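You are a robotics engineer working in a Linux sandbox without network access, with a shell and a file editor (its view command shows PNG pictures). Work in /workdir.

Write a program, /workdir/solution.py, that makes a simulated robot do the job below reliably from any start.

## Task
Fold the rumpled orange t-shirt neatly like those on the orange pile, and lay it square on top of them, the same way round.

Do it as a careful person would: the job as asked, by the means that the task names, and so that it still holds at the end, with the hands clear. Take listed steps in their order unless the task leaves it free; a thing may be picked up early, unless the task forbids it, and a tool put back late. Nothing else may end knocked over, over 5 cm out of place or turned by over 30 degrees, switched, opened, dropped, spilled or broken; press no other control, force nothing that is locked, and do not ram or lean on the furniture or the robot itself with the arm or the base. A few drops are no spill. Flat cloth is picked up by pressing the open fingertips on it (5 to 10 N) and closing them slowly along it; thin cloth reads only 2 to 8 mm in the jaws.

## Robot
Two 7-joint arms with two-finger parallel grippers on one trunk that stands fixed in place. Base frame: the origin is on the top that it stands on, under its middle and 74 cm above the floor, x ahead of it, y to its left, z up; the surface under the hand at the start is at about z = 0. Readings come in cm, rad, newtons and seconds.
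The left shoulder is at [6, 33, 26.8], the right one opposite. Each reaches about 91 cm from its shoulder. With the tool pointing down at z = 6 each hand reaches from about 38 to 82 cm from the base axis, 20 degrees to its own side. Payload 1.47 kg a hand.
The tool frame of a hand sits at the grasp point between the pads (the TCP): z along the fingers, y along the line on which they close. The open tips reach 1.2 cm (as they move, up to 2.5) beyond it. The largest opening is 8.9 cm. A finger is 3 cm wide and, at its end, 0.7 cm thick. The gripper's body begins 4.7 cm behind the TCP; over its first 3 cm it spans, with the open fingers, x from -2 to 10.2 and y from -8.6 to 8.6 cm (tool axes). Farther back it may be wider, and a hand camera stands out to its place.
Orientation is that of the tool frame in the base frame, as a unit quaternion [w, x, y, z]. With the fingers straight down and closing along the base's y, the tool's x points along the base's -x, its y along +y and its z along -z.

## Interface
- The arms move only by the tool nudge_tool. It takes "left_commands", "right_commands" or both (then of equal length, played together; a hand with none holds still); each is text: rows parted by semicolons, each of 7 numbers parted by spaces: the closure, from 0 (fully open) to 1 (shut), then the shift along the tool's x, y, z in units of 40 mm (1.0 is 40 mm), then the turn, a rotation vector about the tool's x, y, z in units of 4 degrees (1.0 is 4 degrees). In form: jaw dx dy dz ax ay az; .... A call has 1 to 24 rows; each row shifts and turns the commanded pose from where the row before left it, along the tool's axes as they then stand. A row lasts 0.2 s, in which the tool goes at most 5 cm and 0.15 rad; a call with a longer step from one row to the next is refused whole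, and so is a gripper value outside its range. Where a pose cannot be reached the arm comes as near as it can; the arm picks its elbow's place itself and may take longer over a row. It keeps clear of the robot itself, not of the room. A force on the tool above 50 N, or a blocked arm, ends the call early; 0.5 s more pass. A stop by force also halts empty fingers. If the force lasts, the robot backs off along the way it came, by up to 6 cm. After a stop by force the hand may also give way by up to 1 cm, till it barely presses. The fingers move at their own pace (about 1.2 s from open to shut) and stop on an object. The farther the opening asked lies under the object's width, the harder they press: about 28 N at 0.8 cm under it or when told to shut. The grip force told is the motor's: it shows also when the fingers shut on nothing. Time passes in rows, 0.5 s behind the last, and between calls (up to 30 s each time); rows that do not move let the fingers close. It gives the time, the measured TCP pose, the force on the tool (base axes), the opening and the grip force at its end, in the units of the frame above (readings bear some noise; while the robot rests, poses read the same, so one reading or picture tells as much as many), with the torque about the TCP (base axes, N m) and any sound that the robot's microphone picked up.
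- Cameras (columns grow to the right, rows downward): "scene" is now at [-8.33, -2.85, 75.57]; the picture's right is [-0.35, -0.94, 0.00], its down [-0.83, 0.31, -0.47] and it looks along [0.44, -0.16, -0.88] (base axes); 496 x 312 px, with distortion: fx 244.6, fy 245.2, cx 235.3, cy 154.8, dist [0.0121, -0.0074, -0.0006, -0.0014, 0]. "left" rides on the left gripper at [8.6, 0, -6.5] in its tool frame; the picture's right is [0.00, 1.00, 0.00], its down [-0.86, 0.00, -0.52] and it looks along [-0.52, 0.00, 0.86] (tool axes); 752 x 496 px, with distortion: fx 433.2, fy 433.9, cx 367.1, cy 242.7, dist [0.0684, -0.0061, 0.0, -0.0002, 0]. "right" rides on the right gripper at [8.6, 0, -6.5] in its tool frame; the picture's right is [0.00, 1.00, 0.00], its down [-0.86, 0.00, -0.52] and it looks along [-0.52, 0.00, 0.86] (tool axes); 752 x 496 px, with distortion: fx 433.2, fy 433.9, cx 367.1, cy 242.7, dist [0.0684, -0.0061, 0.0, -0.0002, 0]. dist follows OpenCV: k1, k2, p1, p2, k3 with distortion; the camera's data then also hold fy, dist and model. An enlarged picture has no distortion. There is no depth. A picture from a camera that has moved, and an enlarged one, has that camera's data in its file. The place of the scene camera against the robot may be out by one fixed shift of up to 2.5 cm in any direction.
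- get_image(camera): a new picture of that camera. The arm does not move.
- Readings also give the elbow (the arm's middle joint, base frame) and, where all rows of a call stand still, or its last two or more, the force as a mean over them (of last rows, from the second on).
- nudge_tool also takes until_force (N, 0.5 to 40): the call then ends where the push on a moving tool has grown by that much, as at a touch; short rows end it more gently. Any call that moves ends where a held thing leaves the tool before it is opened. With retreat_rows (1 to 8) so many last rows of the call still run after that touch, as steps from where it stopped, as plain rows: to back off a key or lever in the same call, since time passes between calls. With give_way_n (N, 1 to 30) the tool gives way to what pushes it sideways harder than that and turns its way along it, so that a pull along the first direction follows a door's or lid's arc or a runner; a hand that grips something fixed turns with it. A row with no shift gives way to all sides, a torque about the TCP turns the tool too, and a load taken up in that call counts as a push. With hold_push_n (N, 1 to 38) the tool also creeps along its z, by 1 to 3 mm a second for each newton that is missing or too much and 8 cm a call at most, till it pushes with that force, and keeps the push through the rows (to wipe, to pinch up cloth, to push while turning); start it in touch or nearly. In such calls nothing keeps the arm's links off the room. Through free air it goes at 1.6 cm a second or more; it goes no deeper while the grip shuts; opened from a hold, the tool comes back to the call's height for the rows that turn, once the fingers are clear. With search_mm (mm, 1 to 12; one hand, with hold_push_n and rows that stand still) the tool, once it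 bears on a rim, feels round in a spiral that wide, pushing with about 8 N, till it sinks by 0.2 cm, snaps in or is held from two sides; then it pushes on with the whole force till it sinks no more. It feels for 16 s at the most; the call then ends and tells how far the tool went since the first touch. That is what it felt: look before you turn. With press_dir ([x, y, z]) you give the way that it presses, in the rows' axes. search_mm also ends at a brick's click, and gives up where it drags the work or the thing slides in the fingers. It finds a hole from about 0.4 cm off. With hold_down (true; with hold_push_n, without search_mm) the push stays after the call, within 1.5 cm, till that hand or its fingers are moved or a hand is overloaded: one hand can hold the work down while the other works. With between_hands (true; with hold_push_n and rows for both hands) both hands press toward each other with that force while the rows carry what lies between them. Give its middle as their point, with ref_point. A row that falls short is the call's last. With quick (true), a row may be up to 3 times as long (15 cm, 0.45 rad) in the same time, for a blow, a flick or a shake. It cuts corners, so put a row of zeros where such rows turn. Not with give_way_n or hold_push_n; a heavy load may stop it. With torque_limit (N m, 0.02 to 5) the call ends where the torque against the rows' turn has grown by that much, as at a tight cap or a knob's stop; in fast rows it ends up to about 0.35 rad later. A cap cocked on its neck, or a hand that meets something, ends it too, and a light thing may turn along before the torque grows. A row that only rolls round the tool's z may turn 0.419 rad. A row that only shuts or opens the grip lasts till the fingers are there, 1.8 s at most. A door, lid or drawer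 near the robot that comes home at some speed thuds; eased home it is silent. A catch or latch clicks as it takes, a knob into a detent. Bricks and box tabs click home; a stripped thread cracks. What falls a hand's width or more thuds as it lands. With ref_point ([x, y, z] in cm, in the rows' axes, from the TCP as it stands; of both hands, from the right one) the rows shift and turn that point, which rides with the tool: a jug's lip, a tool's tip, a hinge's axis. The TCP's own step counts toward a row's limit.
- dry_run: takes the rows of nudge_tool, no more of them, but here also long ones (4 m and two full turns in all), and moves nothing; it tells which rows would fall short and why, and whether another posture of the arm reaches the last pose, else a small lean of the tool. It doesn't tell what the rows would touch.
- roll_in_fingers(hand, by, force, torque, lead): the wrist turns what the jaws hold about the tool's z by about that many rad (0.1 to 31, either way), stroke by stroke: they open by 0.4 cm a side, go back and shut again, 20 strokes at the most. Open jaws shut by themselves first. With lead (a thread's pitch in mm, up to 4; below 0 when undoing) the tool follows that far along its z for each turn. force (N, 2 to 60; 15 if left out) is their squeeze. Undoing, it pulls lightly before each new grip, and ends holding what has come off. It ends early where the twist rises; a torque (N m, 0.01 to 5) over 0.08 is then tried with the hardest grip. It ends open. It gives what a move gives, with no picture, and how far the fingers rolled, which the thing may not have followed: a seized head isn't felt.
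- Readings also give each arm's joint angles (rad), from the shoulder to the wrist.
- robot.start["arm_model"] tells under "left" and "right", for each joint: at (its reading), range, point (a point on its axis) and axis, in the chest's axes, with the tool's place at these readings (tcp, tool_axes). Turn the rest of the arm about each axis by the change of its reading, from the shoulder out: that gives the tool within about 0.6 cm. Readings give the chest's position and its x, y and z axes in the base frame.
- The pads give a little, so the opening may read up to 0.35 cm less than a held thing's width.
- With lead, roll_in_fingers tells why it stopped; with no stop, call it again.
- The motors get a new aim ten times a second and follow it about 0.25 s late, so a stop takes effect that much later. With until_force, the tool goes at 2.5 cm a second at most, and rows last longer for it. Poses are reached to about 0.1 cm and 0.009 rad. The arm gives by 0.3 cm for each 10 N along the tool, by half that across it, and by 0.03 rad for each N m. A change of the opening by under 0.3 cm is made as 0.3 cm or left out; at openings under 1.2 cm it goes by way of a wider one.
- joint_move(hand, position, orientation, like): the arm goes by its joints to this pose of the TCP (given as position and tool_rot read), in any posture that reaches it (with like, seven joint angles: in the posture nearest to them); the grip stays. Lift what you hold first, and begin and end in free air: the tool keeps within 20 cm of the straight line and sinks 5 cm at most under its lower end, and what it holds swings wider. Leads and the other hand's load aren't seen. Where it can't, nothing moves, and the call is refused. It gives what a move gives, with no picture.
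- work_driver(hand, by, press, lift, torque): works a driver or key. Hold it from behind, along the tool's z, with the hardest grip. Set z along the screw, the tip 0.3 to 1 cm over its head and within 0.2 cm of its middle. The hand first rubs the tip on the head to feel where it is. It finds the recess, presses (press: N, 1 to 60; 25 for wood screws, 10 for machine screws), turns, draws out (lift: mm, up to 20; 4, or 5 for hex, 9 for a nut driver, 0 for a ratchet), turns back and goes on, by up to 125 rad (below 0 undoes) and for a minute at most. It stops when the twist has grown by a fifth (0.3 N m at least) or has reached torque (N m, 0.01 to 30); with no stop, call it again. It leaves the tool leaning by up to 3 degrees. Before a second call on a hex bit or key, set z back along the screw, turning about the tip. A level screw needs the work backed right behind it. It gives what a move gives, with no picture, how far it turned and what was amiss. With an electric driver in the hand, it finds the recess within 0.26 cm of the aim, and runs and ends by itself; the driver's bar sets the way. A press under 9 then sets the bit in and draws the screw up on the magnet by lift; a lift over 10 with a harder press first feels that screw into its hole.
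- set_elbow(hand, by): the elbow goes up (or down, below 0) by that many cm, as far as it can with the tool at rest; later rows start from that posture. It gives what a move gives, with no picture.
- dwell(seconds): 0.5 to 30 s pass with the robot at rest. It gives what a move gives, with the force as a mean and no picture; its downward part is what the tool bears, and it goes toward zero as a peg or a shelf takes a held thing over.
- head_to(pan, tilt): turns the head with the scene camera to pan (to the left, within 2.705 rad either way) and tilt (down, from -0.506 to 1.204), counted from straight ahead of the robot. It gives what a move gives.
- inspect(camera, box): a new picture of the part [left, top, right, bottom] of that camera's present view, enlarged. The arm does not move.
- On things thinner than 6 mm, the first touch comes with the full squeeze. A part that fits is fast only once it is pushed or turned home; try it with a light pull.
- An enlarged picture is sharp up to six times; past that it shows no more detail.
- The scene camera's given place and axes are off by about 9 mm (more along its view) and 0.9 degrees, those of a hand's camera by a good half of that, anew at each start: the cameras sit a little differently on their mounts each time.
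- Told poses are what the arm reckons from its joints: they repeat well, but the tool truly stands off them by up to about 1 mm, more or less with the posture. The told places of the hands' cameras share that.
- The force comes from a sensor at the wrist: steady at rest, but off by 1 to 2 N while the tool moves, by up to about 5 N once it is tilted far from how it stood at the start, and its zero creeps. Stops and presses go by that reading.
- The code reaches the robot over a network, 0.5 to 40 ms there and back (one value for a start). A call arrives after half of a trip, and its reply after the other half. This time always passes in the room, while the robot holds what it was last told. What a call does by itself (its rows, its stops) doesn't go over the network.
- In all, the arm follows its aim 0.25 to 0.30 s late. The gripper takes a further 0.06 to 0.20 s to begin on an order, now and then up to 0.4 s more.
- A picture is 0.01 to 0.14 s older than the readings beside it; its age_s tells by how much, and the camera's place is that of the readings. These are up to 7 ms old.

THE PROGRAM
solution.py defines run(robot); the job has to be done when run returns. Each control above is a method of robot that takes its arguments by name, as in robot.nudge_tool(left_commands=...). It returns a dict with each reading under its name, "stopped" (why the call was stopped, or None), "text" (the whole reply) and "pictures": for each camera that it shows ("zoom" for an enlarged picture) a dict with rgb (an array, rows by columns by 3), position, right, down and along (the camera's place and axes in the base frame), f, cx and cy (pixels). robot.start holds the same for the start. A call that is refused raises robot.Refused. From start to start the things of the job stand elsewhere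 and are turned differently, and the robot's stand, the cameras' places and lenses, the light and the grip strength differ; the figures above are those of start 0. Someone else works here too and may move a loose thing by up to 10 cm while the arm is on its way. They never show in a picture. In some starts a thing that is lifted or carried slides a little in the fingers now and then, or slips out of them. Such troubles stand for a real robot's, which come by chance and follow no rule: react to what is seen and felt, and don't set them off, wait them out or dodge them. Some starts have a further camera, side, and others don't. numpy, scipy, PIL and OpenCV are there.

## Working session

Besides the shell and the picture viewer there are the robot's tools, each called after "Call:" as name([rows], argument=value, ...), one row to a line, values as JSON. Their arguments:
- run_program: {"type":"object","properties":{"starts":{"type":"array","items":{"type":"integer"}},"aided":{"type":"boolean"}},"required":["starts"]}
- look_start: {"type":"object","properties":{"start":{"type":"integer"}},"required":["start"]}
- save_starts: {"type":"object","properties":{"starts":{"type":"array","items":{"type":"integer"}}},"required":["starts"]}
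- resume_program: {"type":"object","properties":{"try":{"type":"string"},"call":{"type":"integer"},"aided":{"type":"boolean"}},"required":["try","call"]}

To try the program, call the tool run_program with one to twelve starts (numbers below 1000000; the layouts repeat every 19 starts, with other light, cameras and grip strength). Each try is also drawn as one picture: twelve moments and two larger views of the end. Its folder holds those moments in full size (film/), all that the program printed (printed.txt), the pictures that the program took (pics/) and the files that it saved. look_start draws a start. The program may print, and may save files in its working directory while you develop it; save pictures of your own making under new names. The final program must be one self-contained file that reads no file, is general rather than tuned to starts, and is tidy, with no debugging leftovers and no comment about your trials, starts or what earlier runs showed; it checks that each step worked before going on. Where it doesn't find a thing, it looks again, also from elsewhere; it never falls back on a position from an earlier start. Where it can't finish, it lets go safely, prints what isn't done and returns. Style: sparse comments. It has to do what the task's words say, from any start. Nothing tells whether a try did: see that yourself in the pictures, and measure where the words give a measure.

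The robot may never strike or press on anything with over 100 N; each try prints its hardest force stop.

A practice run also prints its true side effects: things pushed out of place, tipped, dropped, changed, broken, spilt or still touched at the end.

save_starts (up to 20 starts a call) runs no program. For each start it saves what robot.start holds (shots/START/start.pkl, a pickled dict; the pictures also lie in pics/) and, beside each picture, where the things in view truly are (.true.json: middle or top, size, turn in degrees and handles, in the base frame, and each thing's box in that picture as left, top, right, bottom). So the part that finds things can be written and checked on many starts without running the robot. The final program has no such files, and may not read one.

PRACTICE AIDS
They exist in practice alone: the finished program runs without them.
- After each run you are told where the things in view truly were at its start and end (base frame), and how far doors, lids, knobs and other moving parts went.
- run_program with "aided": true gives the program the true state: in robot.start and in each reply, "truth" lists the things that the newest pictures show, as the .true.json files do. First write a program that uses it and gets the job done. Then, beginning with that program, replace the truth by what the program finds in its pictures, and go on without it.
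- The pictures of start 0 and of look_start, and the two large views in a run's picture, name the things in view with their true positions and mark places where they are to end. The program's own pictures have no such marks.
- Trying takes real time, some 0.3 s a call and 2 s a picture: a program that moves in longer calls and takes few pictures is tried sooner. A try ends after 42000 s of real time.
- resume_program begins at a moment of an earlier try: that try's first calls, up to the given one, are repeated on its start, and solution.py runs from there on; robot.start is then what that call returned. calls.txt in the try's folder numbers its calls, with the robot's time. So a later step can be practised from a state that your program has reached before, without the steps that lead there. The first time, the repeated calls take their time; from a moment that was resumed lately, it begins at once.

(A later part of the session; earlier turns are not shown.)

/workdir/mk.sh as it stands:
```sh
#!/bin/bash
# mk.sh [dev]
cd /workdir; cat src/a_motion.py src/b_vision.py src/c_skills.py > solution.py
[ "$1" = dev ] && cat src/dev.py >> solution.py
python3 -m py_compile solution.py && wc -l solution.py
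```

```bash
cd /workdir && cat src/a_motion.py src/b_vision.py src/dev.py
```

```text
"""Spread a rumpled t-shirt, fold it like those on the pile and lay it on them. Lengths in cm, angles in degrees."""
from contextlib import suppress
from itertools import combinations

import cv2
import numpy as np
from scipy.optimize import least_squares
from scipy.spatial.transform import Rotation as Rot

HANDS = ("left", "right")
OTHER = {"left": "right", "right": "left"}
SIGN = {"left": 1, "right": -1}
BASE = {"left": np.array([6.0, 33.0]), "right": np.array([6.0, -33.0])}
USUAL_BEARING = {"left": 25, "right": 5}
DOWN = np.diag([-1.0, 1.0, -1.0])
SPAN = 8.88
TIP = 2.43
LEANS = np.arange(-60, 80, 0.25)


class Setback(Exception):
    """A step did not work; the job goes on from a fresh look."""


class Missed(Setback):
    """A pinch took no cloth; the shirt lies as before."""


class Blocked(Setback):
    """An arm was stopped on its way."""


class Lost(Setback):
    """The shirt has to be looked for on the pile."""


class GiveUp(Exception):
    """The job cannot be finished."""


def unit(v):
    v = np.asarray(v, float)
    return v / (np.linalg.norm(v) + 1e-9)


def heading(v):
    return float(np.degrees(np.arctan2(v[1], v[0])))


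def way(angle):
    return np.array([np.cos(np.radians(angle)), np.sin(np.radians(angle))])


def across(v):
    return np.array([-v[1], v[0]])


def wrap(angle):
    return (angle + 180) % 360 - 180


def dist(a, b):
    return float(np.hypot(a[0] - b[0], a[1] - b[1]))


def pose(xy, z, yaw, lean=(0, 0), gap=SPAN):
    """Place of the shut fingertips, yaw (180: camera ahead), lean of the fingers toward x and y, opening."""
    return np.array([xy[0], xy[1], z, yaw, lean[0], lean[1], gap], float)


def change(p, xy=None, z=None, yaw=None, lean=None, gap=None):
    p = p.copy()
    for part, value in ((slice(0, 2), xy), (2, z), (3, yaw), (slice(4, 6), lean), (6, gap)):
        if value is not None:
            p[part] = value
    return p


def leaning(lean):
    return Rot.from_rotvec([lean[1], -lean[0], 0], degrees=True)


def axes(p):
    return (leaning(p[4:6]) * Rot.from_euler("z", p[3], degrees=True)).as_matrix() @ DOWN


def bearing(hand, xy):
    return heading(np.asarray(xy[:2]) - BASE[hand])


def in_reach(hand, p):
    """The pose with its lean changed as little as the arm's reach demands; the wrist must stay bent."""
    out = unit(p[:2] - BASE[hand])
    s, c = np.sin(np.radians(LEANS)), np.cos(np.radians(LEANS))
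    far, high = dist(p, BASE[hand]) - 29.3 * s - 7.6 * c, p[2] + 29.3 * c - 7.6 * s - 26.8
    span = np.hypot(far, high)
    forearm = np.degrees(np.arccos(np.minimum((span ** 2 + 347) / (70.2 * span), 1)) - np.arctan2(high, far)) + 12.75
    miss = np.maximum(span - 63.4, 0) + np.maximum(15.8 - far, 0) + 0.1 * np.maximum(LEANS + forearm - 75, 0)
    want = p[4:6] @ out
    best = LEANS[np.argmin(miss * 100 + np.abs(LEANS - want))]
    return change(p, lean=p[4:6] + out * (best - want))


def resting(p, height):
    """The pose lowered till its lower fingertip is at this height."""
    R = axes(p)
    back = TIP - np.interp(p[6], [0, 2.7, 4.5, 6.5, SPAN], [2.43, 2.5, 2.36, 2.0, 1.22])
    return change(p, z=height + back * R[2, 2] + abs(R[2, 1]) * (p[6] / 2 + 0.6) + abs(R[2, 0]))


class Arms:
    def __init__(self, robot):
        self.robot = robot
        self.state = dict(robot.start)
        self.at = {h: self.measured(h, SPAN if self.width(h) > 3 else 0) for h in HANDS}

    def __getitem__(self, hand):
        return self.at[hand]

    def width(self, hand):
        return self.state[hand + "_gripper_width"]

    def force(self, hand):
        return np.array(self.state[hand + "_wrist_force"], float)

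    def holds(self, hand):
        return bool(self.at[hand][6] == 0 and 0.08 < self.width(hand) < 3)

    def tool(self, hand):
        w, x, y, z = self.state[hand + "_tool_rot"]
        return np.array(self.state[hand + "_position"], float), Rot.from_quat([x, y, z, w]).as_matrix()

    def measured(self, hand, gap, near=None):
        tcp, R = self.tool(hand)
        tip = tcp + TIP * R[:, 2]
        lean = unit(R[:2, 2]) * np.degrees(np.arccos(np.clip(-R[2, 2], -1, 1)))
        yaw = heading(-leaning(lean).inv().apply(R[:, 0]))
        if near is None:
            near = bearing(hand, tip) + 180 + SIGN[hand] * np.degrees(self.state[hand + "_joint angles"][6])
        return pose(tip, tip[2], near + wrap(yaw - near), lean, gap)

    def rows(self, hand, poses):
        tcp, R = self.tool(hand)
        rows = []
        for p in poses:
            S = axes(p)
            goal = p[:3] - TIP * S[:, 2]
            row = np.clip(1 - p[6] / SPAN, 0, 1), *(R.T @ (goal - tcp) / 4), *(Rot.from_matrix(R.T @ S).as_rotvec(degrees=True) / 4)
            rows.append(" ".join("%.4f" % v for v in row))
            tcp, R = goal, S
        return "; ".join(rows)

    def plan(self, goals, step, turn):
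        """One pose a row, from where the hands are through their goals, leg by leg together."""
        now = {h: self.at[h] for h in goals}
        paths = {h: [] for h in goals}
        for leg in range(max(map(len, goals.values()))):
            then = {h: in_reach(h, g[min(leg, len(g) - 1)]) for h, g in goals.items()}
            fine, cost = {}, np.zeros(12)
            for h in goals:
                fine[h] = np.array([now[h]] + [in_reach(h, p) for p in np.linspace(now[h], then[h], 13)[1:]])
                R = Rot.from_matrix([axes(p) for p in fine[h]])
                shifts = np.linalg.norm(np.diff(fine[h][:, :3] - R.apply([0, 0, TIP]), axis=0), axis=1)
                cost = np.max([cost, shifts / step, (R[:-1].inv() * R[1:]).magnitude() / turn], axis=0)
            total = np.r_[0, np.cumsum(cost + 1e-4)]
            marks = np.linspace(0, total[-1], int(np.ceil(total[-1])) + 1)[1:]
            for h in goals:
                paths[h] += list(np.stack([np.interp(marks, total, column) for column in fine[h].T], 1))
            now = then
        return paths

    def go(self, goals, step=4.6, **options):
        """Moves through the poses given for each hand, `step` cm a row. Returns why it was stopped, if it was."""
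        goals = {h: g if isinstance(g, list) else [g] for h, g in goals.items()}
        quick = step > 4.8
        if quick:
            options["quick"] = True
        paths = self.plan(goals, step, 0.3 if quick else 0.138)
        while True:
            left = len(next(iter(paths.values())))
            size = -(-left // -(-left // 24))
            commands = {h + "_commands": self.rows(h, path[:size]) for h, path in paths.items()}
            self.state.update(self.robot.nudge_tool(**commands, **options))
            for h, path in paths.items():
                self.at[h] = self.measured(h, path[size - 1][6], path[size - 1][3])
            if self.state["stopped"] or size == left:
                return self.state["stopped"]
            paths = self.plan({h: path[size:] for h, path in paths.items()}, *((14, 0.43) if quick else (4.95, 0.148)))

    def picture(self, hand):
        self.state.update(self.robot.get_image(camera=hand))
        return self.state["pictures"][hand]

    def fingers(self, hand):
        tcp, R = self.tool(hand)
        half = self.width(hand) / 2
        tip = 1.6 if half > 4 else 2.8
        shape = np.array([(x, y, z) for x in (-1.8, 1.8) for y, z in ((half - 0.3, tip), (half + 1.2, tip), (half - 0.3, -4), (half + 2.6, -4))])
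        return [tcp + shape * [1, side, 1] @ R.T for side in (1, -1)]

    def body(self, hand):
        tcp, R = self.tool(hand)
        return tcp + np.array([(x, y, z) for x in (-5, 11.5) for y in (-5.5, 5.5) for z in (-4.5, -26)]) @ R.T

    def twisted(self, hand, usual=0):
        """Whether the upper arm has turned away from its usual angle. The right elbow has the least room."""
        twist = np.degrees(self.state[hand + "_joint angles"][2])
        return abs(twist - usual) > 16 or hand == "right" and (twist > 20 or self.state["right_elbow"][1] < -38.5)

    def raise_elbow(self, hand):
        for _ in range(2):
            if self.twisted(hand):
                with suppress(self.robot.Refused):
                    self.state.update(self.robot.set_elbow(hand=hand, by=15))

    def settle(self, hand, goal):
        """Goes by the joints to a pose in free air, if the hand is not there or its arm is twisted."""
        p = in_reach(hand, goal)
        R = axes(p)
        tcp, (x, y, z, w) = p[:3] - TIP * R[:, 2], Rot.from_matrix(R).as_quat().tolist()
        inward = -SIGN[hand] * bearing(hand, tcp - 27 * R[:, 2])
        twist = (inward - USUAL_BEARING[hand]) / 2
        if not self.twisted(hand, twist) and np.linalg.norm(self.at[hand][:3] - p[:3]) < 3:
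            return
        like = np.radians([inward - twist, -20, twist, 100, 0, 85, inward + SIGN[hand] * (p[3] - 180)])
        try:
            self.state.update(self.robot.joint_move(hand=hand, position=tcp.tolist(), orientation=[w, x, y, z], like=like.tolist()))
        except self.robot.Refused:
            self.raise_elbow(hand)
        self.at[hand] = self.measured(hand, self.at[hand][6])


CELL = 0.2
CORNER = np.array([-2.0, -66.0])
GRID = CORNER + CELL * np.indices((390, 640)).transpose(1, 2, 0)

# Half of the flat shirt's outline, across and up from the middle of its hem.
HEM, ARMPIT, CUFF, SLEEVE, SHOULDER, NECK = np.array([(16.1, 0), (16.2, 24.6), (19.8, 24.0), (24.8, 32.5), (15.0, 37.3), (4.8, 41.4)])
HEM_PART = np.array([(-HEM[0], 10), -HEM, HEM, (HEM[0], 10)])
CORNER_PART = np.array([(7, 0), HEM, (HEM[0], 12)])
SLEEVE_PART = np.array([ARMPIT - [0, 3], ARMPIT, CUFF, SLEEVE, SHOULDER])
SIDE_PART = np.array([(2, 0), HEM, ARMPIT - [0, 2]])


class Frame:
    """A place on the table: v runs toward the collar, u to the right of that."""

    def __init__(self, origin, angle):
        self.origin, self.angle = np.array(origin, float), wrap(angle)
        self.up, self.side = way(angle), way(angle - 90)

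    def __call__(self, uv):
        return self.origin + np.asarray(uv, float) @ [self.side, self.up]

    def local(self, xy):
        return (np.asarray(xy) - self.origin) @ np.transpose([self.side, self.up])


def project(pic, points):
    q = (points - pic["position"]) @ np.transpose([pic["right"], pic["down"], pic["along"]])
    depth = np.maximum(q[..., 2], 0.5)
    x, y = np.clip(q[..., 0] / depth, -1.5, 1.5), np.clip(q[..., 1] / depth, -1.5, 1.5)
    k1, k2, p1, p2, k3 = pic.get("dist", np.zeros(5))
    r2 = x * x + y * y
    radial = 1 + r2 * (k1 + r2 * (k2 + r2 * k3))
    u = pic["f"] * (x * radial + 2 * p1 * x * y + p2 * (r2 + 2 * x * x)) + pic["cx"]
    v = pic.get("fy", pic["f"]) * (y * radial + p1 * (r2 + 2 * y * y) + 2 * p2 * x * y) + pic["cy"]
    return np.stack([u, v], -1)


def remounted(pic, error):
    """The picture with its camera shifted and turned in its own axes."""
    R = np.array([pic["right"], pic["down"], pic["along"]])
    right, down, along = Rot.from_rotvec(error[3:], degrees=True).as_matrix() @ R
    return {**pic, "position": pic["position"] + error[:3] @ R, "right": right, "down": down, "along": along}


def features(pic):
    """The sight lines of a picture's features in the camera's axes, and what the features look like."""
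    points, looks = cv2.SIFT_create(1500, contrastThreshold=0.02).detectAndCompute(cv2.cvtColor(pic["rgb"], cv2.COLOR_RGB2GRAY), None)
    if len(points) < 2:
        return None, None
    lens = np.array([[pic["f"], 0, pic["cx"]], [0, pic.get("fy", pic["f"]), pic["cy"]], [0, 0, 1]])
    flat = cv2.undistortPoints(np.array([[p.pt] for p in points]), lens, np.array(pic.get("dist", np.zeros(5)), float))[:, 0]
    return np.c_[flat, np.ones(len(flat))], looks


def crossing(first, second, errors):
    """By how many pixels pairs of sight lines miss each other, and how far away. Each side is (hand, picture, lines)."""
    origins, ways = [], []
    for hand, pic, lines in (first, second):
        pic = remounted(pic, errors[hand])
        lines = lines @ [pic["right"], pic["down"], pic["along"]]
        origins.append(pic["position"])
        ways.append(lines / np.linalg.norm(lines, axis=1, keepdims=True))
    base, normal = origins[1] - origins[0], np.cross(*ways)
    size = np.linalg.norm(normal, axis=1) + 1e-9
    ranges = [(np.cross(base, w) * normal).sum(1) / size ** 2 for w in ways]
    return normal @ base / size / np.hypot(*ranges) * pic["f"], np.minimum(*ranges)


def mounting_errors(shots):
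    """How each hand's camera sits off its told place, from what several (hand, picture) shots have in common."""
    errors = {h: np.zeros(6) for h in HANDS}
    seen = [(hand, pic, *features(pic)) for hand, pic in shots]
    pairs = []
    for a, b in combinations([s for s in seen if s[2] is not None], 2):
        matches = [(m.queryIdx, m.trainIdx) for m, rival in cv2.BFMatcher().knnMatch(a[3], b[3], k=2) if m.distance < 0.75 * rival.distance]
        if len(matches) > 4 and np.linalg.norm(a[1]["position"] - b[1]["position"]) > 4:
            i, j = np.transpose(matches)
            miss, far = crossing((*a[:2], a[2][i]), (*b[:2], b[2][j]), errors)
            good = (np.abs(miss) < 14) & (far > 20) & (far < 250)
            if good.sum() > 4:
                pairs.append(((*a[:2], a[2][i[good]]), (*b[:2], b[2][j[good]])))

    def misses(x):
        return np.concatenate([crossing(*pair, dict(zip(HANDS, x.reshape(2, 6))))[0] for pair in pairs] + [0.3 * x])

    return dict(zip(HANDS, least_squares(misses, np.zeros(12), loss="cauchy", f_scale=0.5).x.reshape(2, 6)))


def level_of(pics, middle):
    """The height at which two pictures agree best on the patch around a place."""
    patch = middle + np.mgrid[-7:7:0.15, -7:7:0.15].T

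    def agreement(z):
        points = np.dstack([patch, np.full(patch.shape[:2], z)])
        looks = [cv2.remap(p["rgb"][..., 2].astype(np.float32), project(p, points).astype(np.float32), None, cv2.INTER_LINEAR) for p in pics]
        return np.nan_to_num(np.corrcoef(looks[0].ravel(), looks[1].ravel())[0, 1])

    best, level = max((agreement(z), z) for z in np.arange(1, 16, 0.1))
    return level if best > 0.6 else None


def disc(radius):
    return cv2.getStructuringElement(cv2.MORPH_ELLIPSE, (2 * round(radius / CELL) + 1,) * 2)


def grown(mask, radius):
    return (cv2.dilate if radius > 0 else cv2.erode)(mask.astype(np.uint8), disc(abs(radius))) > 0


def area(mask):
    return mask.sum() * CELL ** 2


def sample(field, points):
    cells = ((points - CORNER) / CELL).astype(np.float32).reshape(1, -1, 2)
    return cv2.remap(field.astype(np.float32), cells[..., 1], cells[..., 0], cv2.INTER_LINEAR, borderMode=cv2.BORDER_REPLICATE)[0]


def block(frame, half, top):
    return np.array([[*frame(half * [u, v]), z] for u in (-1, 1) for v in (-1, 1) for z in (0, top)])


class View:
    """A picture redrawn as a map of the level z; `screens` are convex bodies that hide what is behind them."""

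    def __init__(self, pic, z=0.5, screens=()):
        self.pic, self.z = pic, z
        pixels = project(pic, np.dstack([GRID, np.full(GRID.shape[:2], z)])).astype(np.float32)
        clear = np.pad(np.ones(np.subtract(pic["rgb"].shape[:2], 4), np.uint8), 2)
        for body in screens:
            cv2.fillConvexPoly(clear, cv2.convexHull(project(pic, body).astype(np.int32)), 0)
        self.seen = cv2.remap(clear, pixels, None, cv2.INTER_NEAREST) > 0
        rgb = cv2.remap(cv2.GaussianBlur(pic["rgb"].astype(np.float32), (0, 0), 0.7), pixels, None, cv2.INTER_LINEAR) + 1
        plain = self.seen & (np.ptp(rgb, axis=2) < 0.3 * rgb.max(2)) & (rgb.max(2) > 50)
        if plain.any():
            grey = np.median(rgb[plain], axis=0)
            rgb *= grey.mean() / grey
        self.light = rgb.mean(2)
        red, green, blue = rgb.transpose(2, 0, 1)
        orange = self.seen & (red - blue > 0.36 * red + 3) & (red > 1.15 * green) & (green > 0.9 * blue)
        self.orange = grown(grown(orange, -0.4), 0.4)

    def blobs(self, gap=0.4):
        """The patches of orange cloth, print included, largest first."""
        closed = grown(grown(self.orange, gap), -gap).astype(np.uint8)
        rims = sorted(cv2.findContours(closed, cv2.RETR_EXTERNAL, cv2.CHAIN_APPROX_NONE)[0], key=cv2.contourArea, reverse=True)
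        return [cv2.fillPoly(np.zeros_like(closed), [rim], 1) > 0 for rim in rims if cv2.contourArea(rim) * CELL ** 2 > 25]

    def print_on(self, blob):
        return grown(blob, -0.6) & self.seen & ~self.orange & (self.light > 0.9 * np.median(self.light[blob]))

    def folded_shirt(self):
        """The most rectangular patch with a print on it."""
        found = [b for b in self.blobs() if area(b) > 200 and area(self.print_on(b)) > 15 and rectangle(b)[2] > 0.78]
        return max(found, key=lambda b: rectangle(b)[2], default=None)

    def table_edge(self):
        """How far ahead the smooth top gives way to the floor."""
        light = cv2.GaussianBlur(np.log(self.light), (0, 0), 2, sigmaY=0.7)
        rough = np.abs(light - cv2.GaussianBlur(light, (1, 9), 0))
        bare = grown(self.seen, -1.4) & ~grown(self.orange, 3) & (np.abs(GRID[..., 1] + 5) < 38)
        rows = np.array([np.log(np.median(r[b]) + 1e-4) if b.sum() > 50 else np.nan for r, b in zip(rough, bare)])
        steps = np.array([rows[i:i + 15].mean() - rows[i - 15:i].mean() if GRID[i, 0, 0] > 35 else 0 for i in range(len(rows) - 15)])
        best = np.argmax(np.nan_to_num(steps))
        return float(GRID[best, 0, 0] + 1.2) if steps[best] > 0.5 else None


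def rectangle(blob):
    """The middle and heading of the long axis, the size, and how well the patch fills it."""
    middle, size, angle = cv2.minAreaRect(GRID[blob].astype(np.float32))
    frame = Frame(middle, angle if size[0] > size[1] else angle + 90)
    return frame, np.sort(size), area(blob) / np.prod(np.add(size, CELL))


def collar_first(view, blob, frame, size):
    """The frame turned toward the end of a folded shirt that shows the collar's seams."""
    seams = np.hypot(*np.gradient(cv2.GaussianBlur(np.log(view.light), (0, 0), 0.8)))
    u, v = frame.local(GRID).transpose(2, 0, 1)
    cloth = grown(blob, -1.0) & ~grown(view.print_on(blob), 1.0) & (np.abs(u) < 0.3 * size[0])
    ends = [np.mean(seams[cloth & (sign * v > 0.25 * size[1])]) for sign in (1, -1)]
    return Frame(frame.origin, frame.angle + 180 * (ends[1] > ends[0]))


def locate(mask, points, angle):
    """The frame, turned little from this angle, that lays the (u, v) points best on the mask, and the share that hit it."""
    field, fits = cv2.GaussianBlur(mask.astype(np.float32), (0, 0), 1), []
    for turned in angle + np.arange(-30, 31, 1.5):
        stencil = np.zeros((161, 161), np.float32)
        np.add.at(stencil, tuple((Frame((0, 0), turned)(points) / CELL + 80).round().astype(int).clip(0, 160).T), 1 / len(points))
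        hits = cv2.filter2D(field, -1, stencil, borderType=cv2.BORDER_CONSTANT)
        fits.append((hits.max(), turned, np.unravel_index(hits.argmax(), hits.shape)))
    share, turned, cell = max(fits)
    return Frame(GRID[cell], turned), share


def spaced(line):
    """Points along a counter-clockwise line, and the outward normal at each."""
    counts = [(a, b, max(1, round(dist(a, b) / 0.8))) for a, b in zip(line, line[1:])]
    return (np.vstack([np.linspace(a, b, 2 * n + 1)[1::2] for a, b, n in counts]),
            np.vstack([np.tile(-across(unit(b - a)), (n, 1)) for a, b, n in counts]))


class Shape:
    """The shirt's patch on the table, of which only the `known` part shows."""

    def __init__(self, cloth, known):
        self.cloth, self.known, self.points = cloth, known, GRID[cloth]
        inside = cv2.distanceTransform((cloth | ~known).astype(np.uint8), cv2.DIST_L2, 5)
        outside = cv2.distanceTransform((~cloth).astype(np.uint8), cv2.DIST_L2, 5)
        self.beyond = (outside - inside + np.where(cloth, 0.5, -0.5)) * CELL
        self.sure = grown(known, -0.6).astype(np.float32)

    def tip(self, direction):
        """The end of the cloth in a direction, and the way in which that corner points."""
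        reach = self.points @ direction
        end = self.points[reach > reach.max() - 0.35].mean(0)
        end = self.points[np.argmin(np.linalg.norm(self.points - end, axis=1))]
        return end, unit(end - self.points[np.linalg.norm(self.points - end, axis=1) < 4.5].mean(0))

    def tips(self, toward, bluntest=1.0):
        """The corners in plain view; first those that stick far out, are sharp and point `toward` a heading."""
        body = GRID[grown(grown(self.cloth, 3), -3)]
        middle, scale = body.mean(0), np.linalg.inv(np.linalg.cholesky(np.cov(body.T)))
        rated, found = [], []
        for end, outward in (self.tip(way(angle)) for angle in range(0, 360, 10)):
            blunt = area(np.linalg.norm(body - end, axis=1) < 5) / (np.pi * 5 ** 2)
            if blunt < bluntest and sample(self.sure, end + outward)[0] > 0.5:
                rated.append((np.linalg.norm(scale @ (end - middle)) - 5 * blunt + 0.6 * outward @ way(toward), end, outward))
        for _, end, outward in sorted(rated, key=lambda r: -r[0]):
            if all(dist(end, other) > 5 for other, _ in found):
                found.append((end, outward))
        return found

    def find(self, line, corner, toward, angle):
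        """Lays a stretch of the flat shirt's outline on the rim, its `corner` near the cloth's end `toward` a heading.

        Returns the shirt's frame, whose angle is about the one given, and the mean miss."""
        rim, normals = spaced(line)

        def frame(x):
            return Frame(x[:2] - Frame((0, 0), x[2])(corner), x[2])

        def gaps(x):
            return np.where(sample(self.sure, frame(x)(rim)) > 0.5, sample(self.beyond, frame(x)(rim)), 0.4)

        def slopes(x):
            return np.transpose([(gaps(x + d) - gaps(x - d)).clip(-0.6, 0.6) / (2 * d.max()) for d in np.diag([0.2, 0.2, 0.8])])

        def miss(x):
            facing = sample(self.beyond, frame(x)(rim - 0.8 * normals)) < gaps(x) - 0.45
            return np.where(sample(self.sure, frame(x)(rim)) > 0.5, np.where(facing, np.minimum(np.abs(gaps(x)), 1.5), 1.5), 0.4).mean()

        start, play = np.r_[self.tip(way(toward))[0], angle], np.array([4, 4, 42])
        best = min((least_squares(gaps, start + [0, 0, turn], slopes, (start - play, start + play), loss="cauchy", f_scale=0.4, x_scale=[1, 1, 3], max_nfev=25).x
                    for turn in (-30, -15, 0, 15, 30)), key=miss)
        return frame(best), miss(best)

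    def collar(self, frame):
        """The (u, v) of the collar's two points."""
        uv = frame.local(self.points)
        halves = [uv[np.abs(uv[:, 0] - u) < 4.3] for u in (-NECK[0], NECK[0])]
        if not all(map(len, halves)):
            raise Setback("the shirt is out of shape")
        return np.array([p[p[:, 1] > p[:, 1].max() - 0.5].mean(0) for p in halves])

    def extent(self, frame, u=None, v=None):
        """The two ends of the cloth along the line at this u or this v."""
        fixed, at = (0, u) if v is None else (1, v)
        uv = frame.local(self.points)
        line = uv[np.abs(uv[:, fixed] - at) < 1.5, 1 - fixed]
        if not len(line):
            raise Setback("the shirt is out of shape")
        return np.percentile(line, [0.7, 99.3]) + [-0.25, 0.25]


# ---- development only
import pickle, time, traceback
np.set_printoptions(precision=1, suppress=True, linewidth=250)
T0 = time.time(); LIMIT = 9000; EXTRA = False; FORCE = 0; _log = open("log.txt", "w"); _run = run
class TimeUp(Exception): pass
def log(*a): print(*[round(float(x), 2) if isinstance(x, (float, np.floating)) else np.array(x) if isinstance(x, list) else x for x in a], file=_log, flush=True)

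class Spy:
    def __init__(s, robot):
        s.r = robot; s.start = robot.start; s.Refused = robot.Refused; s.last = dict(robot.start); s.n = 0; s.stage = ""; s.job = None; s.shirt = None; s.cam = None
        pics = s.start["pictures"]
        if "scene" in pics and "side" not in pics:
            s.cam = ("scene", None); s.call("head_to", pan=-0.1, tilt=1.1)
        for c in ("scene", "side"):
            if c in pics and pics[c]["position"][0] > 300 and pics[c]["position"][1] < 250 and not s.cam:
                uv = project(pics[c], np.array([[x, y, z] for x in (10, 62) for y in (-48, 45) for z in (-12, 58)], float))
                s.cam = (c, [int(v) for v in (*uv.min(0), *uv.max(0))])
    def call(s, name, **k):
        if time.time() - T0 > LIMIT and s.stage != "end": raise TimeUp()
        try: out = getattr(s.r, name)(**k)
        except s.Refused as e: log("   REFUSED", name, str(e)[:300]); raise
        s.n += 1; s.last.update(out)
        s.shirt = next((t for t in out.get("truth") or [] if t["name"] == "orange t-shirt"), s.shirt)
        if name in ("nudge_tool", "joint_move", "set_elbow"):
            o = s.last; rows = max([v.count(";") + 1 for v in k.values() if isinstance(v, str)], default=0)
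            log(f"   #{s.n} {name[:5]}{rows} t={o['t']:.1f} r={time.time() - T0:.0f}", *[f"{h[0]}{np.array(o[h + '_position'])} F{np.array(o[h + '_wrist_force'])} w{o[h + '_gripper_width']} q{np.array(o[h + '_joint angles'])}" for h in HANDS],
                (o["stopped"] or "")[:110], *[l[:200] for l in o["text"].split("\n") if "short" in l or "sound" in l or "thud" in l])
            if name == "nudge_tool" and s.stage not in ("survey", "") and min(o[h + "_gripper_width"] for h in HANDS) < 4: s.shot()
        if name == "get_image" and k["camera"] in HANDS:
            j = s.job; o = s.last
            pickle.dump({"pic": out["pictures"][k["camera"]], "truth": out.get("truth"), "state": {a: v for a, v in o.items() if a not in ("pictures", "truth")}, "hand": k["camera"],
                         "job": j and {a: v if a != "pile" or v is None else (v.origin, v.angle) for a, v in vars(j).items() if a != "arms"}}, open(f"v{s.n:03d}_{s.stage}.pkl", "wb"))
        return out
    def shot(s):
        if not s.cam: return
        n = s.n
        out = s.call("inspect", camera=s.cam[0], box=s.cam[1]) if s.cam[1] else s.call("get_image", camera=s.cam[0])
        cv2.imwrite(f"s{n:03d}_{s.stage}.jpg", out["pictures"]["zoom" if s.cam[1] else s.cam[0]]["rgb"][:, :, ::-1])
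    def __getattr__(s, name): return lambda **k: s.call(name, **k)

def run(robot):
    spy = Spy(robot)
    Job.note = lambda self, *a: log("NOTE", *a)
    def hook(name):
        f = getattr(Job, name)
        def g(self, *a, **k):
            spy.job = self; before, spy.stage = spy.stage, name; r = "FAIL"
            try: r = f(self, *a, **k); return r
            finally:
                t = spy.shirt
                log(f"{name} ->", r if isinstance(r, (str, bool, float, np.bool_)) else "", f"t={spy.last['t']:.0f}", *([f"hem {t['own_corners'][:2]} sleeves {t['own_corners'][2:]} neck {t['neck']} open {t['lies_open']} top {t['top_z']}"] if t and "own_corners" in t else []))
                spy.stage = before
        setattr(Job, name, g)
    stack = Job.stack
    def forced(self):
        if spy.last["t"] < FORCE: raise Setback("forced redo")
        stack(self)
    Job.stack = forced
    for name in STAGES: hook(name)
    try: _run(spy)
    except TimeUp: log("TIME UP")
    except Exception: log(traceback.format_exc()); print(traceback.format_exc()[-600:])
    spy.stage = "end"
    try:
        j = spy.job
        if not any(j.arms.holds(h) for h in HANDS):
            j.travel({"left": beside(j.pile.origin, 95, 56), "right": change(OVERHEAD, xy=[41, -19])}); j.arms.picture("right"); j.arms.picture("left")
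            log("TRUTH", spy.last.get("truth"))
            if EXTRA and spy.shirt and spy.shirt["top_z"] > 7.5 and time.time() - T0 < 5500:
                j.park(**PARK); j.take_off_pile(); spy.stage = "end"; j.look(); log("TRUTH2", spy.last.get("truth"))
    except Exception: log(traceback.format_exc())
STAGES = "draw_in survey take_tip shake_out take_off_pile bring_back lay_by_lowest lay_out lay_by_side fold_near_side fold_far_side fold_hem stack check_pile let_go".split()
```

```bash
cd /workdir && cat sim/flat.sh; ls sim; cat sm.sh; ls runs
```

```text
#!/bin/bash
# flat.sh start x y : mock run from a flat shirt
export SUB=$'self.tries = self.turns = 0=>self.tries = 0\n        self.turns = 7'
cd /workdir/sim; timeout ${T:-75} python3 go.py $1 "flat=(($2,$3),${5:-90},1)" > ../tmp/o$1.txt 2>&1; cut -c1-190 ../tmp/o$1.txt | head -${4:-36}
cloth.py
draw.py
flat.sh
go.py
godev.py
heaps
jit.py
k1.py
kmock.py
mock.py
t1.py
t2.py
x1.py
x2.py
x3.py
#!/bin/bash
r=$1; shift
for s in "$@"; do echo "== $s"; grep -E "NOTE|->|blocked|stopped|REFUSED|Trace|TIME" runs/${r}_start$s/log.txt | grep -v "lay_by_lowest\|survey\|NOTE hem" | sed -E 's/ hem \[.*//; s/ r=.*q\[[^]]*\]//; s/np.float64\(([0-9.]{4})[0-9]*/\1/; s/array//' | cut -c1-150 | tr '\n' '|' | sed 's/NOTE //g; s/ -> *t=/@/g; s/  */ /g'; echo; done
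003_start0
004_start0
004_start2
005_start1
005_start11
005_start12
005_start14
005_start18
005_start3
005_start6
005_start7
006_start14
007_start10
007_start15
007_start4
007_start5
007_start6
007_start8
008_start10
008_start15
008_start4
008_start5
008_start6
008_start8
009_start0
009_start11
009_start13
009_start2
009_start7
009_start9
010_start0
010_start14
010_start16
010_start18
010_start4
010_start8
011_start0
011_start13
011_start14
011_start2
011_start7
011_start9
012_start0
012_start14
012_start17
012_start2
012_start7
012_start9
013_start0
013_start12
013_start14
013_start16
013_start2
013_start4
014_start4
015_start18
015_start19
015_start3
015_start33
015_start36
015_start5
016_start4
017_start20
017_start25
017_start27
017_start29
017_start30
017_start32
018_start4
019_start26
019_start28
019_start31
019_start34
019_start37
019_start52
```

```bash
cd /workdir && cat sim/go.py && ./mk.sh dev && cp -r src tmp/src_v8
```

```text
"""usage: go.py start [key=value ...]; runs the sources on the mock, with a film in tmp/f<start>.png"""
import sys,time,types,mock,pk,numpy as np,cv2,pickle
np.set_printoptions(precision=1,suppress=True,linewidth=220)
def relax(s):
    import os
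    for a,b in (('NECK[1] - 2 or','NECK[1] - 6 or'),('- NECK[1] - 1) > 3.5','- NECK[1] - 1) > 7'),('shape.cloth)) > 4','shape.cloth)) > 20'),('half).max() > 2.7','half).max() > 3.7'),('miss > 0.2 or','miss > 0.5 or')): s=s.replace(a,b)
    for kv in os.environ.get('SUB','').split(';'):
        if kv: a,b=kv.split('=>'); assert a in s; s=s.replace(a,b)
    return s
def load():
    S=types.ModuleType('S'); src=''.join(open(f'/workdir/src/{n}.py').read() for n in ('a_motion','b_vision','c_skills')); src=relax(src); open('/workdir/tmp/all.py','w').write(src)
    exec(compile(src,'/workdir/tmp/all.py','exec'),S.__dict__); return S
TOP=((34,0,125),(34,0,0),(1,0,0),760)
import os; TAG=os.environ.get('TAG','a')
NAMES=['H','H','S','S','N']
def held(m,h):
    G=m.grip[h]
    if not G: return '-'
    uv=mock.C.UV[G['i']]; c=uv.mean(0)
    return '(%.0f,%.0f%s%s w%.2f)'%(*c,' spread' if np.ptp(uv,axis=0).max()>8 else '',{2:' F',1:' B',3:''}[int(2*(mock.C.SIDE[G['i']]>=0).any()+(mock.C.SIDE[G['i']]<=0).any())],G['w'])
def hook(S,m,quiet=False,after=('take_tip','shake_out','bring_back','lay_out','lay_by_side','fold_near_side','fold_far_side','fold_hem','stack')):
    fmt=lambda a:[np.round(x,2) if isinstance(x,(float,np.floating,list)) else x for x in a]
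    S.Job.note=lambda self,*a: print('  t=%.0f'%m.t,*fmt(a))
    def wrap(n,snap):
        f=getattr(S.Job,n)
        def g(self,*a,**k):
            try: r=f(self,*a,**k); return r
            except Exception: r='FAIL'; raise
            finally:
                if not quiet: print('t=%.0f'%m.t,n,*fmt([r] if isinstance(r,(bool,float,str,np.bool_)) else []),held(m,'left'),held(m,'right'),'x%d'%mock.C.crossings(),flush=True)
                if snap: m.snap(TOP,n); film(m,f'/workdir/tmp/f{m.id}.png')
        setattr(S.Job,n,g)
    for n in after: wrap(n,True)
    wrap('pinch',False)
def film(m,out,cols=6,k=0.5): pk.grid([cv2.resize(i,None,fx=k,fy=k,interpolation=cv2.INTER_AREA) for i in m.film],cols,out)
if __name__=='__main__':
    s=int(sys.argv[1]); kw={k:eval(v) for k,v in (a.split('=') for a in sys.argv[2:])}
    S=load(); S.mounting_errors=lambda shots:{h:np.zeros(6) for h in S.HANDS}; m=mock.Mock(s,err=0,**kw); hook(S,m); t=time.time()
    try: S.run(m)
    finally:
        m.snap(TOP,'end'); film(m,f'/workdir/tmp/f{s}.png'); print('RESULT',s,m.score(),'t=%.0f awake=%.0f real=%.0f'%(m.t,m.awake,time.time()-t))
1138 solution.py
```

```bash
cd /workdir/sim && export SUB=$'self.tries = self.turns = 0=>self.tries = 0\n        self.turns = 7;allowed * (1 if=>allowed * (9 if'; (timeout 500 python3 go.py 14 "flat=((25,-10),90,1)" > ../tmp/o14.txt 2>&1 &  timeout 500 python3 go.py 4 "flat=((33,-10),90,1)" > ../tmp/o4.txt 2>&1; wait); cut -c1-200 ../tmp/o14.txt | head -50; cut -c1-200 ../tmp/o4.txt | head -50
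```

```text
  t=19 far side 0.98 0.1 9.32 7
  t=19 print 0.0
t=25 pinch (15,1 w0.34) (-14,1 w0.34) x0
t=32 lay_by_side (15,1 w0.34) (-14,1 w0.34) x0
  t=36 far side 0.92 0.21 18.92 6
  t=36 print 0.0
t=42 pinch (7,40 w0.34) (-22,32 w0.34) x0
t=48 lay_by_side (7,40 w0.34) (-22,32 w0.34) x33
  t=53 far side 0.76 0.12 1.44 5
  t=53 print 0.0
   ! t=54.2 POST       left -0.4 [ 1.3 -0.5  0.1  2.8  0.1  0.9 -0.2] [13.  6. 17.] [ 3. 42. 55.]
   ! t=57.7 POST       left -0.4 [ 1.3 -0.1  0.1  2.9  0.   0.4 -0.2] [10.  4.  2.] [ 6. 30. 56.]
t=59 pinch (21,27 B w0.22) (-14,1 w0.34) x27
t=66 lay_by_side (21,27 B w0.22) (-14,1 w0.34) x786
  t=70 far side 0.29 0.66 20.55 4
  t=70 print 9.4
t=77 pinch (-6,40 w0.34) (-13,2 spread w0.34) x4017
t=83 lay_by_side (-6,40 w0.34) (-13,2 spread w0.34) x926
t=98 pinch - (24,32 w0.34) x7140
t=98 take_tip - (24,32 w0.34) x7140
t=108 pinch (-20,20 spread w0.34) (24,32 w0.34) x4690
t=117 lay_out - (24,32 w0.34) x5520
  t=119 held 0.78 0.91 [] 90 False
t=132 pinch - (5,15 spread w0.34) x5826
t=132 take_tip - (5,15 spread w0.34) x5826
t=139 fold_near_side FAIL - - x10348
  t=139 SETBACK the shirt did not unfold
t=151 pinch - (-13,1 w0.37) x10407
t=151 take_tip - (-13,1 w0.37) x10407
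t=162 pinch (21,33 spread w0.34) (-13,1 w0.37) x4252
t=170 lay_out - (-13,1 w0.37) x4519
  t=172 held 0.78 0.8 [] 0 False
t=185 pinch - (22,32 spread w0.34) x9027
t=185 take_tip - (22,32 spread w0.34) x9027
t=195 pinch (-14,1 w0.34) (22,32 spread w0.34) x4909
t=204 lay_out - (22,32 spread w0.34) x5278
  t=206 held 1.0 0.97 [ 32.4 -11.6] 90 False
t=212 pinch (-24,31 w0.34) (22,32 spread w0.34) x5105
t=220 lay_out - (22,32 spread w0.34) x2335
  t=222 held 0.76 0.78 [32.6 -0.4] 90 True
t=235 pinch - (13,2 spread w0.37) x5344
t=235 take_tip - (13,2 spread w0.37) x5344
t=245 pinch (-22,32 w0.39) (13,2 spread w0.37) x3662
   ! t=254.0 set_elbow
t=254 lay_out - (13,2 spread w0.37) x3197
  t=256 held 0.57 0.53 [] 0 False
t=270 pinch - (-22,32 w0.36) x5821
t=270 take_tip - (-22,32 w0.36) x5821
t=280 pinch (15,1 w0.34) (-22,32 w0.36) x4018
t=289 lay_out - (-22,32 w0.36) x3630
  t=17 far side 0.96 0.12 9.09 7
  t=17 print 21.2
t=23 pinch (15,1 w0.34) (-14,1 w0.34) x0
t=30 lay_by_side (15,1 w0.34) (-14,1 w0.34) x0
  t=35 far side 0.92 0.22 18.96 6
  t=35 print 0.0
t=40 pinch (7,39 w0.34) (-22,32 w0.34) x0
t=47 lay_by_side (7,39 w0.34) (-22,32 w0.34) x1
  t=52 far side 0.89 0.11 8.27 5
  t=52 print 43.4
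t=59 pinch (15,1 w0.34) (-14,1 w0.34) x0
t=65 lay_by_side (15,1 w0.34) (-14,1 w0.34) x0
  t=71 far side 0.94 0.19 18.75 4
  t=71 print 0.0
t=76 pinch (7,39 w0.34) (-22,32 w0.34) x30
t=83 lay_by_side (7,39 w0.34) (-22,32 w0.34) x23
  t=88 far side 0.89 0.11 8.33 3
  t=88 print 39.64
t=94 pinch (16,1 w0.34) (-14,1 w0.34) x60
t=101 lay_by_side (16,1 w0.34) (-14,1 w0.34) x0
  t=106 far side 0.93 0.2 16.12 2
  t=106 print 0.0
t=112 pinch (10,38 w0.34) (-22,32 w0.37) x0
t=118 lay_by_side (10,38 w0.34) (-22,32 w0.37) x4
  t=124 far side 0.82 0.11 1.35 1
  t=124 print 44.8
t=134 pinch - (14,1 w0.34) x0
t=134 take_tip - (14,1 w0.34) x0
t=145 pinch (-22,32 w0.39) (14,1 w0.34) x14
t=154 lay_out - (14,1 w0.34) x1083
  t=156 held 0.59 0.25 [] 90 False
t=162 pinch (23,32 w0.34) (14,1 w0.34) x3388
t=169 lay_by_side (23,32 w0.34) (14,1 w0.34) x419
  t=174 far side 0.24 0.13 30.47 6
  t=174 print 24.84
t=180 pinch (-23,31 w0.34) (-14,1 w0.34) x1346
t=187 lay_by_side (-23,31 w0.34) (-14,1 w0.34) x363
t=191 fold_near_side - - x2495
  t=193 near fold [ 32.7 -28.2] 88.19 0.09 [-1.9 -2. ] [-5.9 39.4  5.1 39.9] 5.16
t=199 pinch (24,31 w0.34) (15,2 w0.34) x2432
t=203 fold_far_side - - x2986
  t=207 folded [35.  -8.7] 90.0 [18.8 40.2] 0.91 [18.7 18.1 18.3]
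t=213 pinch (-8,1 w0.43) (11,1 spread w0.56) x4312
t=218 fold_hem - - x9213
  t=220 print [ 0.  -0.1] 0.0 0.89
  t=222 folded [34.9 -0.5] 90.0 [19.4 23.4] 0.89 [19.1 18.8 18.5]
t=228 pinch (-8,17 spread w1.20) (11,17 spread w1.16) x8979
   ! t=229.9 ARMS near         1.0 26 25 [32. 21. 42.  3.] [37. 14. 42.  5.]
t=235 stack - - x5740
  t=239 print [0. 0.] 0.0 0.4
```

```bash
cd /workdir/sim && tail -5 ../tmp/o4.txt | cut -c1-200; export SUB=$'self.tries = self.turns = 0=>self.tries = 0\n        self.turns = 7;allowed * (1 if=>allowed * (9 if;if flat and area=>if area'; (timeout 200 python3 go.py 14 "flat=((23,-10),0,1)" > ../tmp/o14.txt 2>&1 &  timeout 200 python3 go.py 12 "flat=((28,-10),0,1)" > ../tmp/o12.txt 2>&1; wait); cut -c1-200 ../tmp/o14.txt | head -30; cut -c1-200 ../tmp/o12.txt | head -30
```

```text
  t=514 held 0.6 0.62 [44.8  3.6] -45 True
t=527 pinch - (14,2 w0.34) x2538
t=527 take_tip - (14,2 w0.34) x2538
t=539 pinch (-23,31 w0.34) (14,2 w0.34) x2531
t=548 lay_out - (14,2 w0.34) x1015
  t=9 SETBACK the pile is not in view
  t=16 SETBACK the pile is not in view
  t=23 SETBACK the pile is not in view
The shirt is not folded and not on the pile: the pile is not in view.
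RESULT 14 {'ok': False, 'edges': [-19.1, -19.3, 8.3, 3.4], 'size': [50.4, 41.6], 'neck': [-5.5, 10.5], 'over': 0, 'fill': 0.67, 'top': -4.9} t=27 awake=0 real=1
  t=9 SETBACK the pile is not in view
  t=16 SETBACK the pile is not in view
  t=23 SETBACK the pile is not in view
The shirt is not folded and not on the pile: the pile is not in view.
RESULT 12 {'ok': False, 'edges': [-16.9, -20.4, 10.6, 1.9], 'size': [50.4, 41.3], 'neck': [-3.1, 9.6], 'over': 0, 'fill': 0.67, 'top': -5.3} t=27 awake=0 real=1
```

```bash
cd /workdir/sim && grep -n "flat" mock.py cloth.py | head; tail -5 ~/.bash_history 2>/dev/null; ls /tmp/bash_jobs.*/ | tail -3
```

```text
mock.py:18:    rng = np.random.default_rng(seed); C.setup(500, c=1.25); C.lay_flat([120, 0], rng.uniform(0, 360), rng.choice([-1, 1])); A.PAR[5] = 45
mock.py:34:    def __init__(s, start, flat=None, heap=None, c=1.25, mut=0.6, muc=0.45, slip=0.0, err=1.0, X=None):
mock.py:40:        if flat is None and X is None: X = make_heap(start % 60 if heap is None else heap) + [at[0] + (3 if at[0] < 24 else 0), min(at[1], s.pile['centre'][1] - 27), 0.05]
mock.py:43:        if flat is not None: C.lay_flat(*flat)
mock.py:91:            near[np.flatnonzero(near)[base + 0.12 * rank + 0.42 < tz]] = False
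mock.py:94:        i = np.flatnonzero(near); u = np.clip(q[i, 1], -g / 2, g / 2); ua, ub = u.min(), u.max(); l = max(ub - ua, 0.3)
cloth.py:222:def lay_flat(xy, deg, face=1):
2fa39df5b1f7
89c7bb926ef7
```

```bash
cd /workdir/sim && sed -n 222,230p cloth.py; export SUB=$'self.tries = self.turns = 0=>self.tries = 0\n        self.turns = 7;allowed * (1 if=>allowed * (9 if;if flat and area=>if area'; (timeout 200 python3 go.py 14 "flat=((23,-30),0,1)" > ../tmp/o14.txt 2>&1 &  timeout 200 python3 go.py 12 "flat=((28,-30),0,1)" > ../tmp/o12.txt 2>&1; wait); cut -c1-200 ../tmp/o14.txt | head -30; cut -c1-200 ../tmp/o12.txt | head -30
```

```text
def lay_flat(xy, deg, face=1):
    a = np.radians(deg); u = UV * [face, 1]
    A.X[:, :2] = u @ [[np.cos(a), np.sin(a)], [-np.sin(a), np.cos(a)]] + xy; A.X[:, 2] = 0.3 + SIDE * face * 0.15; A.V[:] = 0; A.PH[:] = 0; A.NC[1] += 3
GHOST = True
def advance(frames=None):
    """4 ms; frames: (2,4,3) rows = tool axes and origin at the end of it"""
    A.DF[:, :, :3] = 0 if frames is None else (frames - A.FR[:, :, :3]) / 4
    if A.NC[1] % 25 == 0 and GHOST: crossings(True)
    detect()
  t=9 SETBACK the pile is not in view
  t=16 SETBACK the pile is not in view
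  t=23 SETBACK the pile is not in view
The shirt is not folded and not on the pile: the pile is not in view.
RESULT 14 {'ok': False, 'edges': [-14.1, -39.1, 8.3, -19.0], 'size': [45.3, 39.0], 'neck': [-4.2, -10.4], 'over': 0, 'fill': 0.73, 'top': -3.3} t=27 awake=0 real=1
  t=9 SETBACK the pile is not in view
  t=16 SETBACK the pile is not in view
  t=23 SETBACK the pile is not in view
The shirt is not folded and not on the pile: the pile is not in view.
RESULT 12 {'ok': False, 'edges': [-15.9, -40.3, 10.3, -19.0], 'size': [49.0, 40.1], 'neck': [-3.0, -11.7], 'over': 0, 'fill': 0.69, 'top': -5.4} t=27 awake=0 real=1
```

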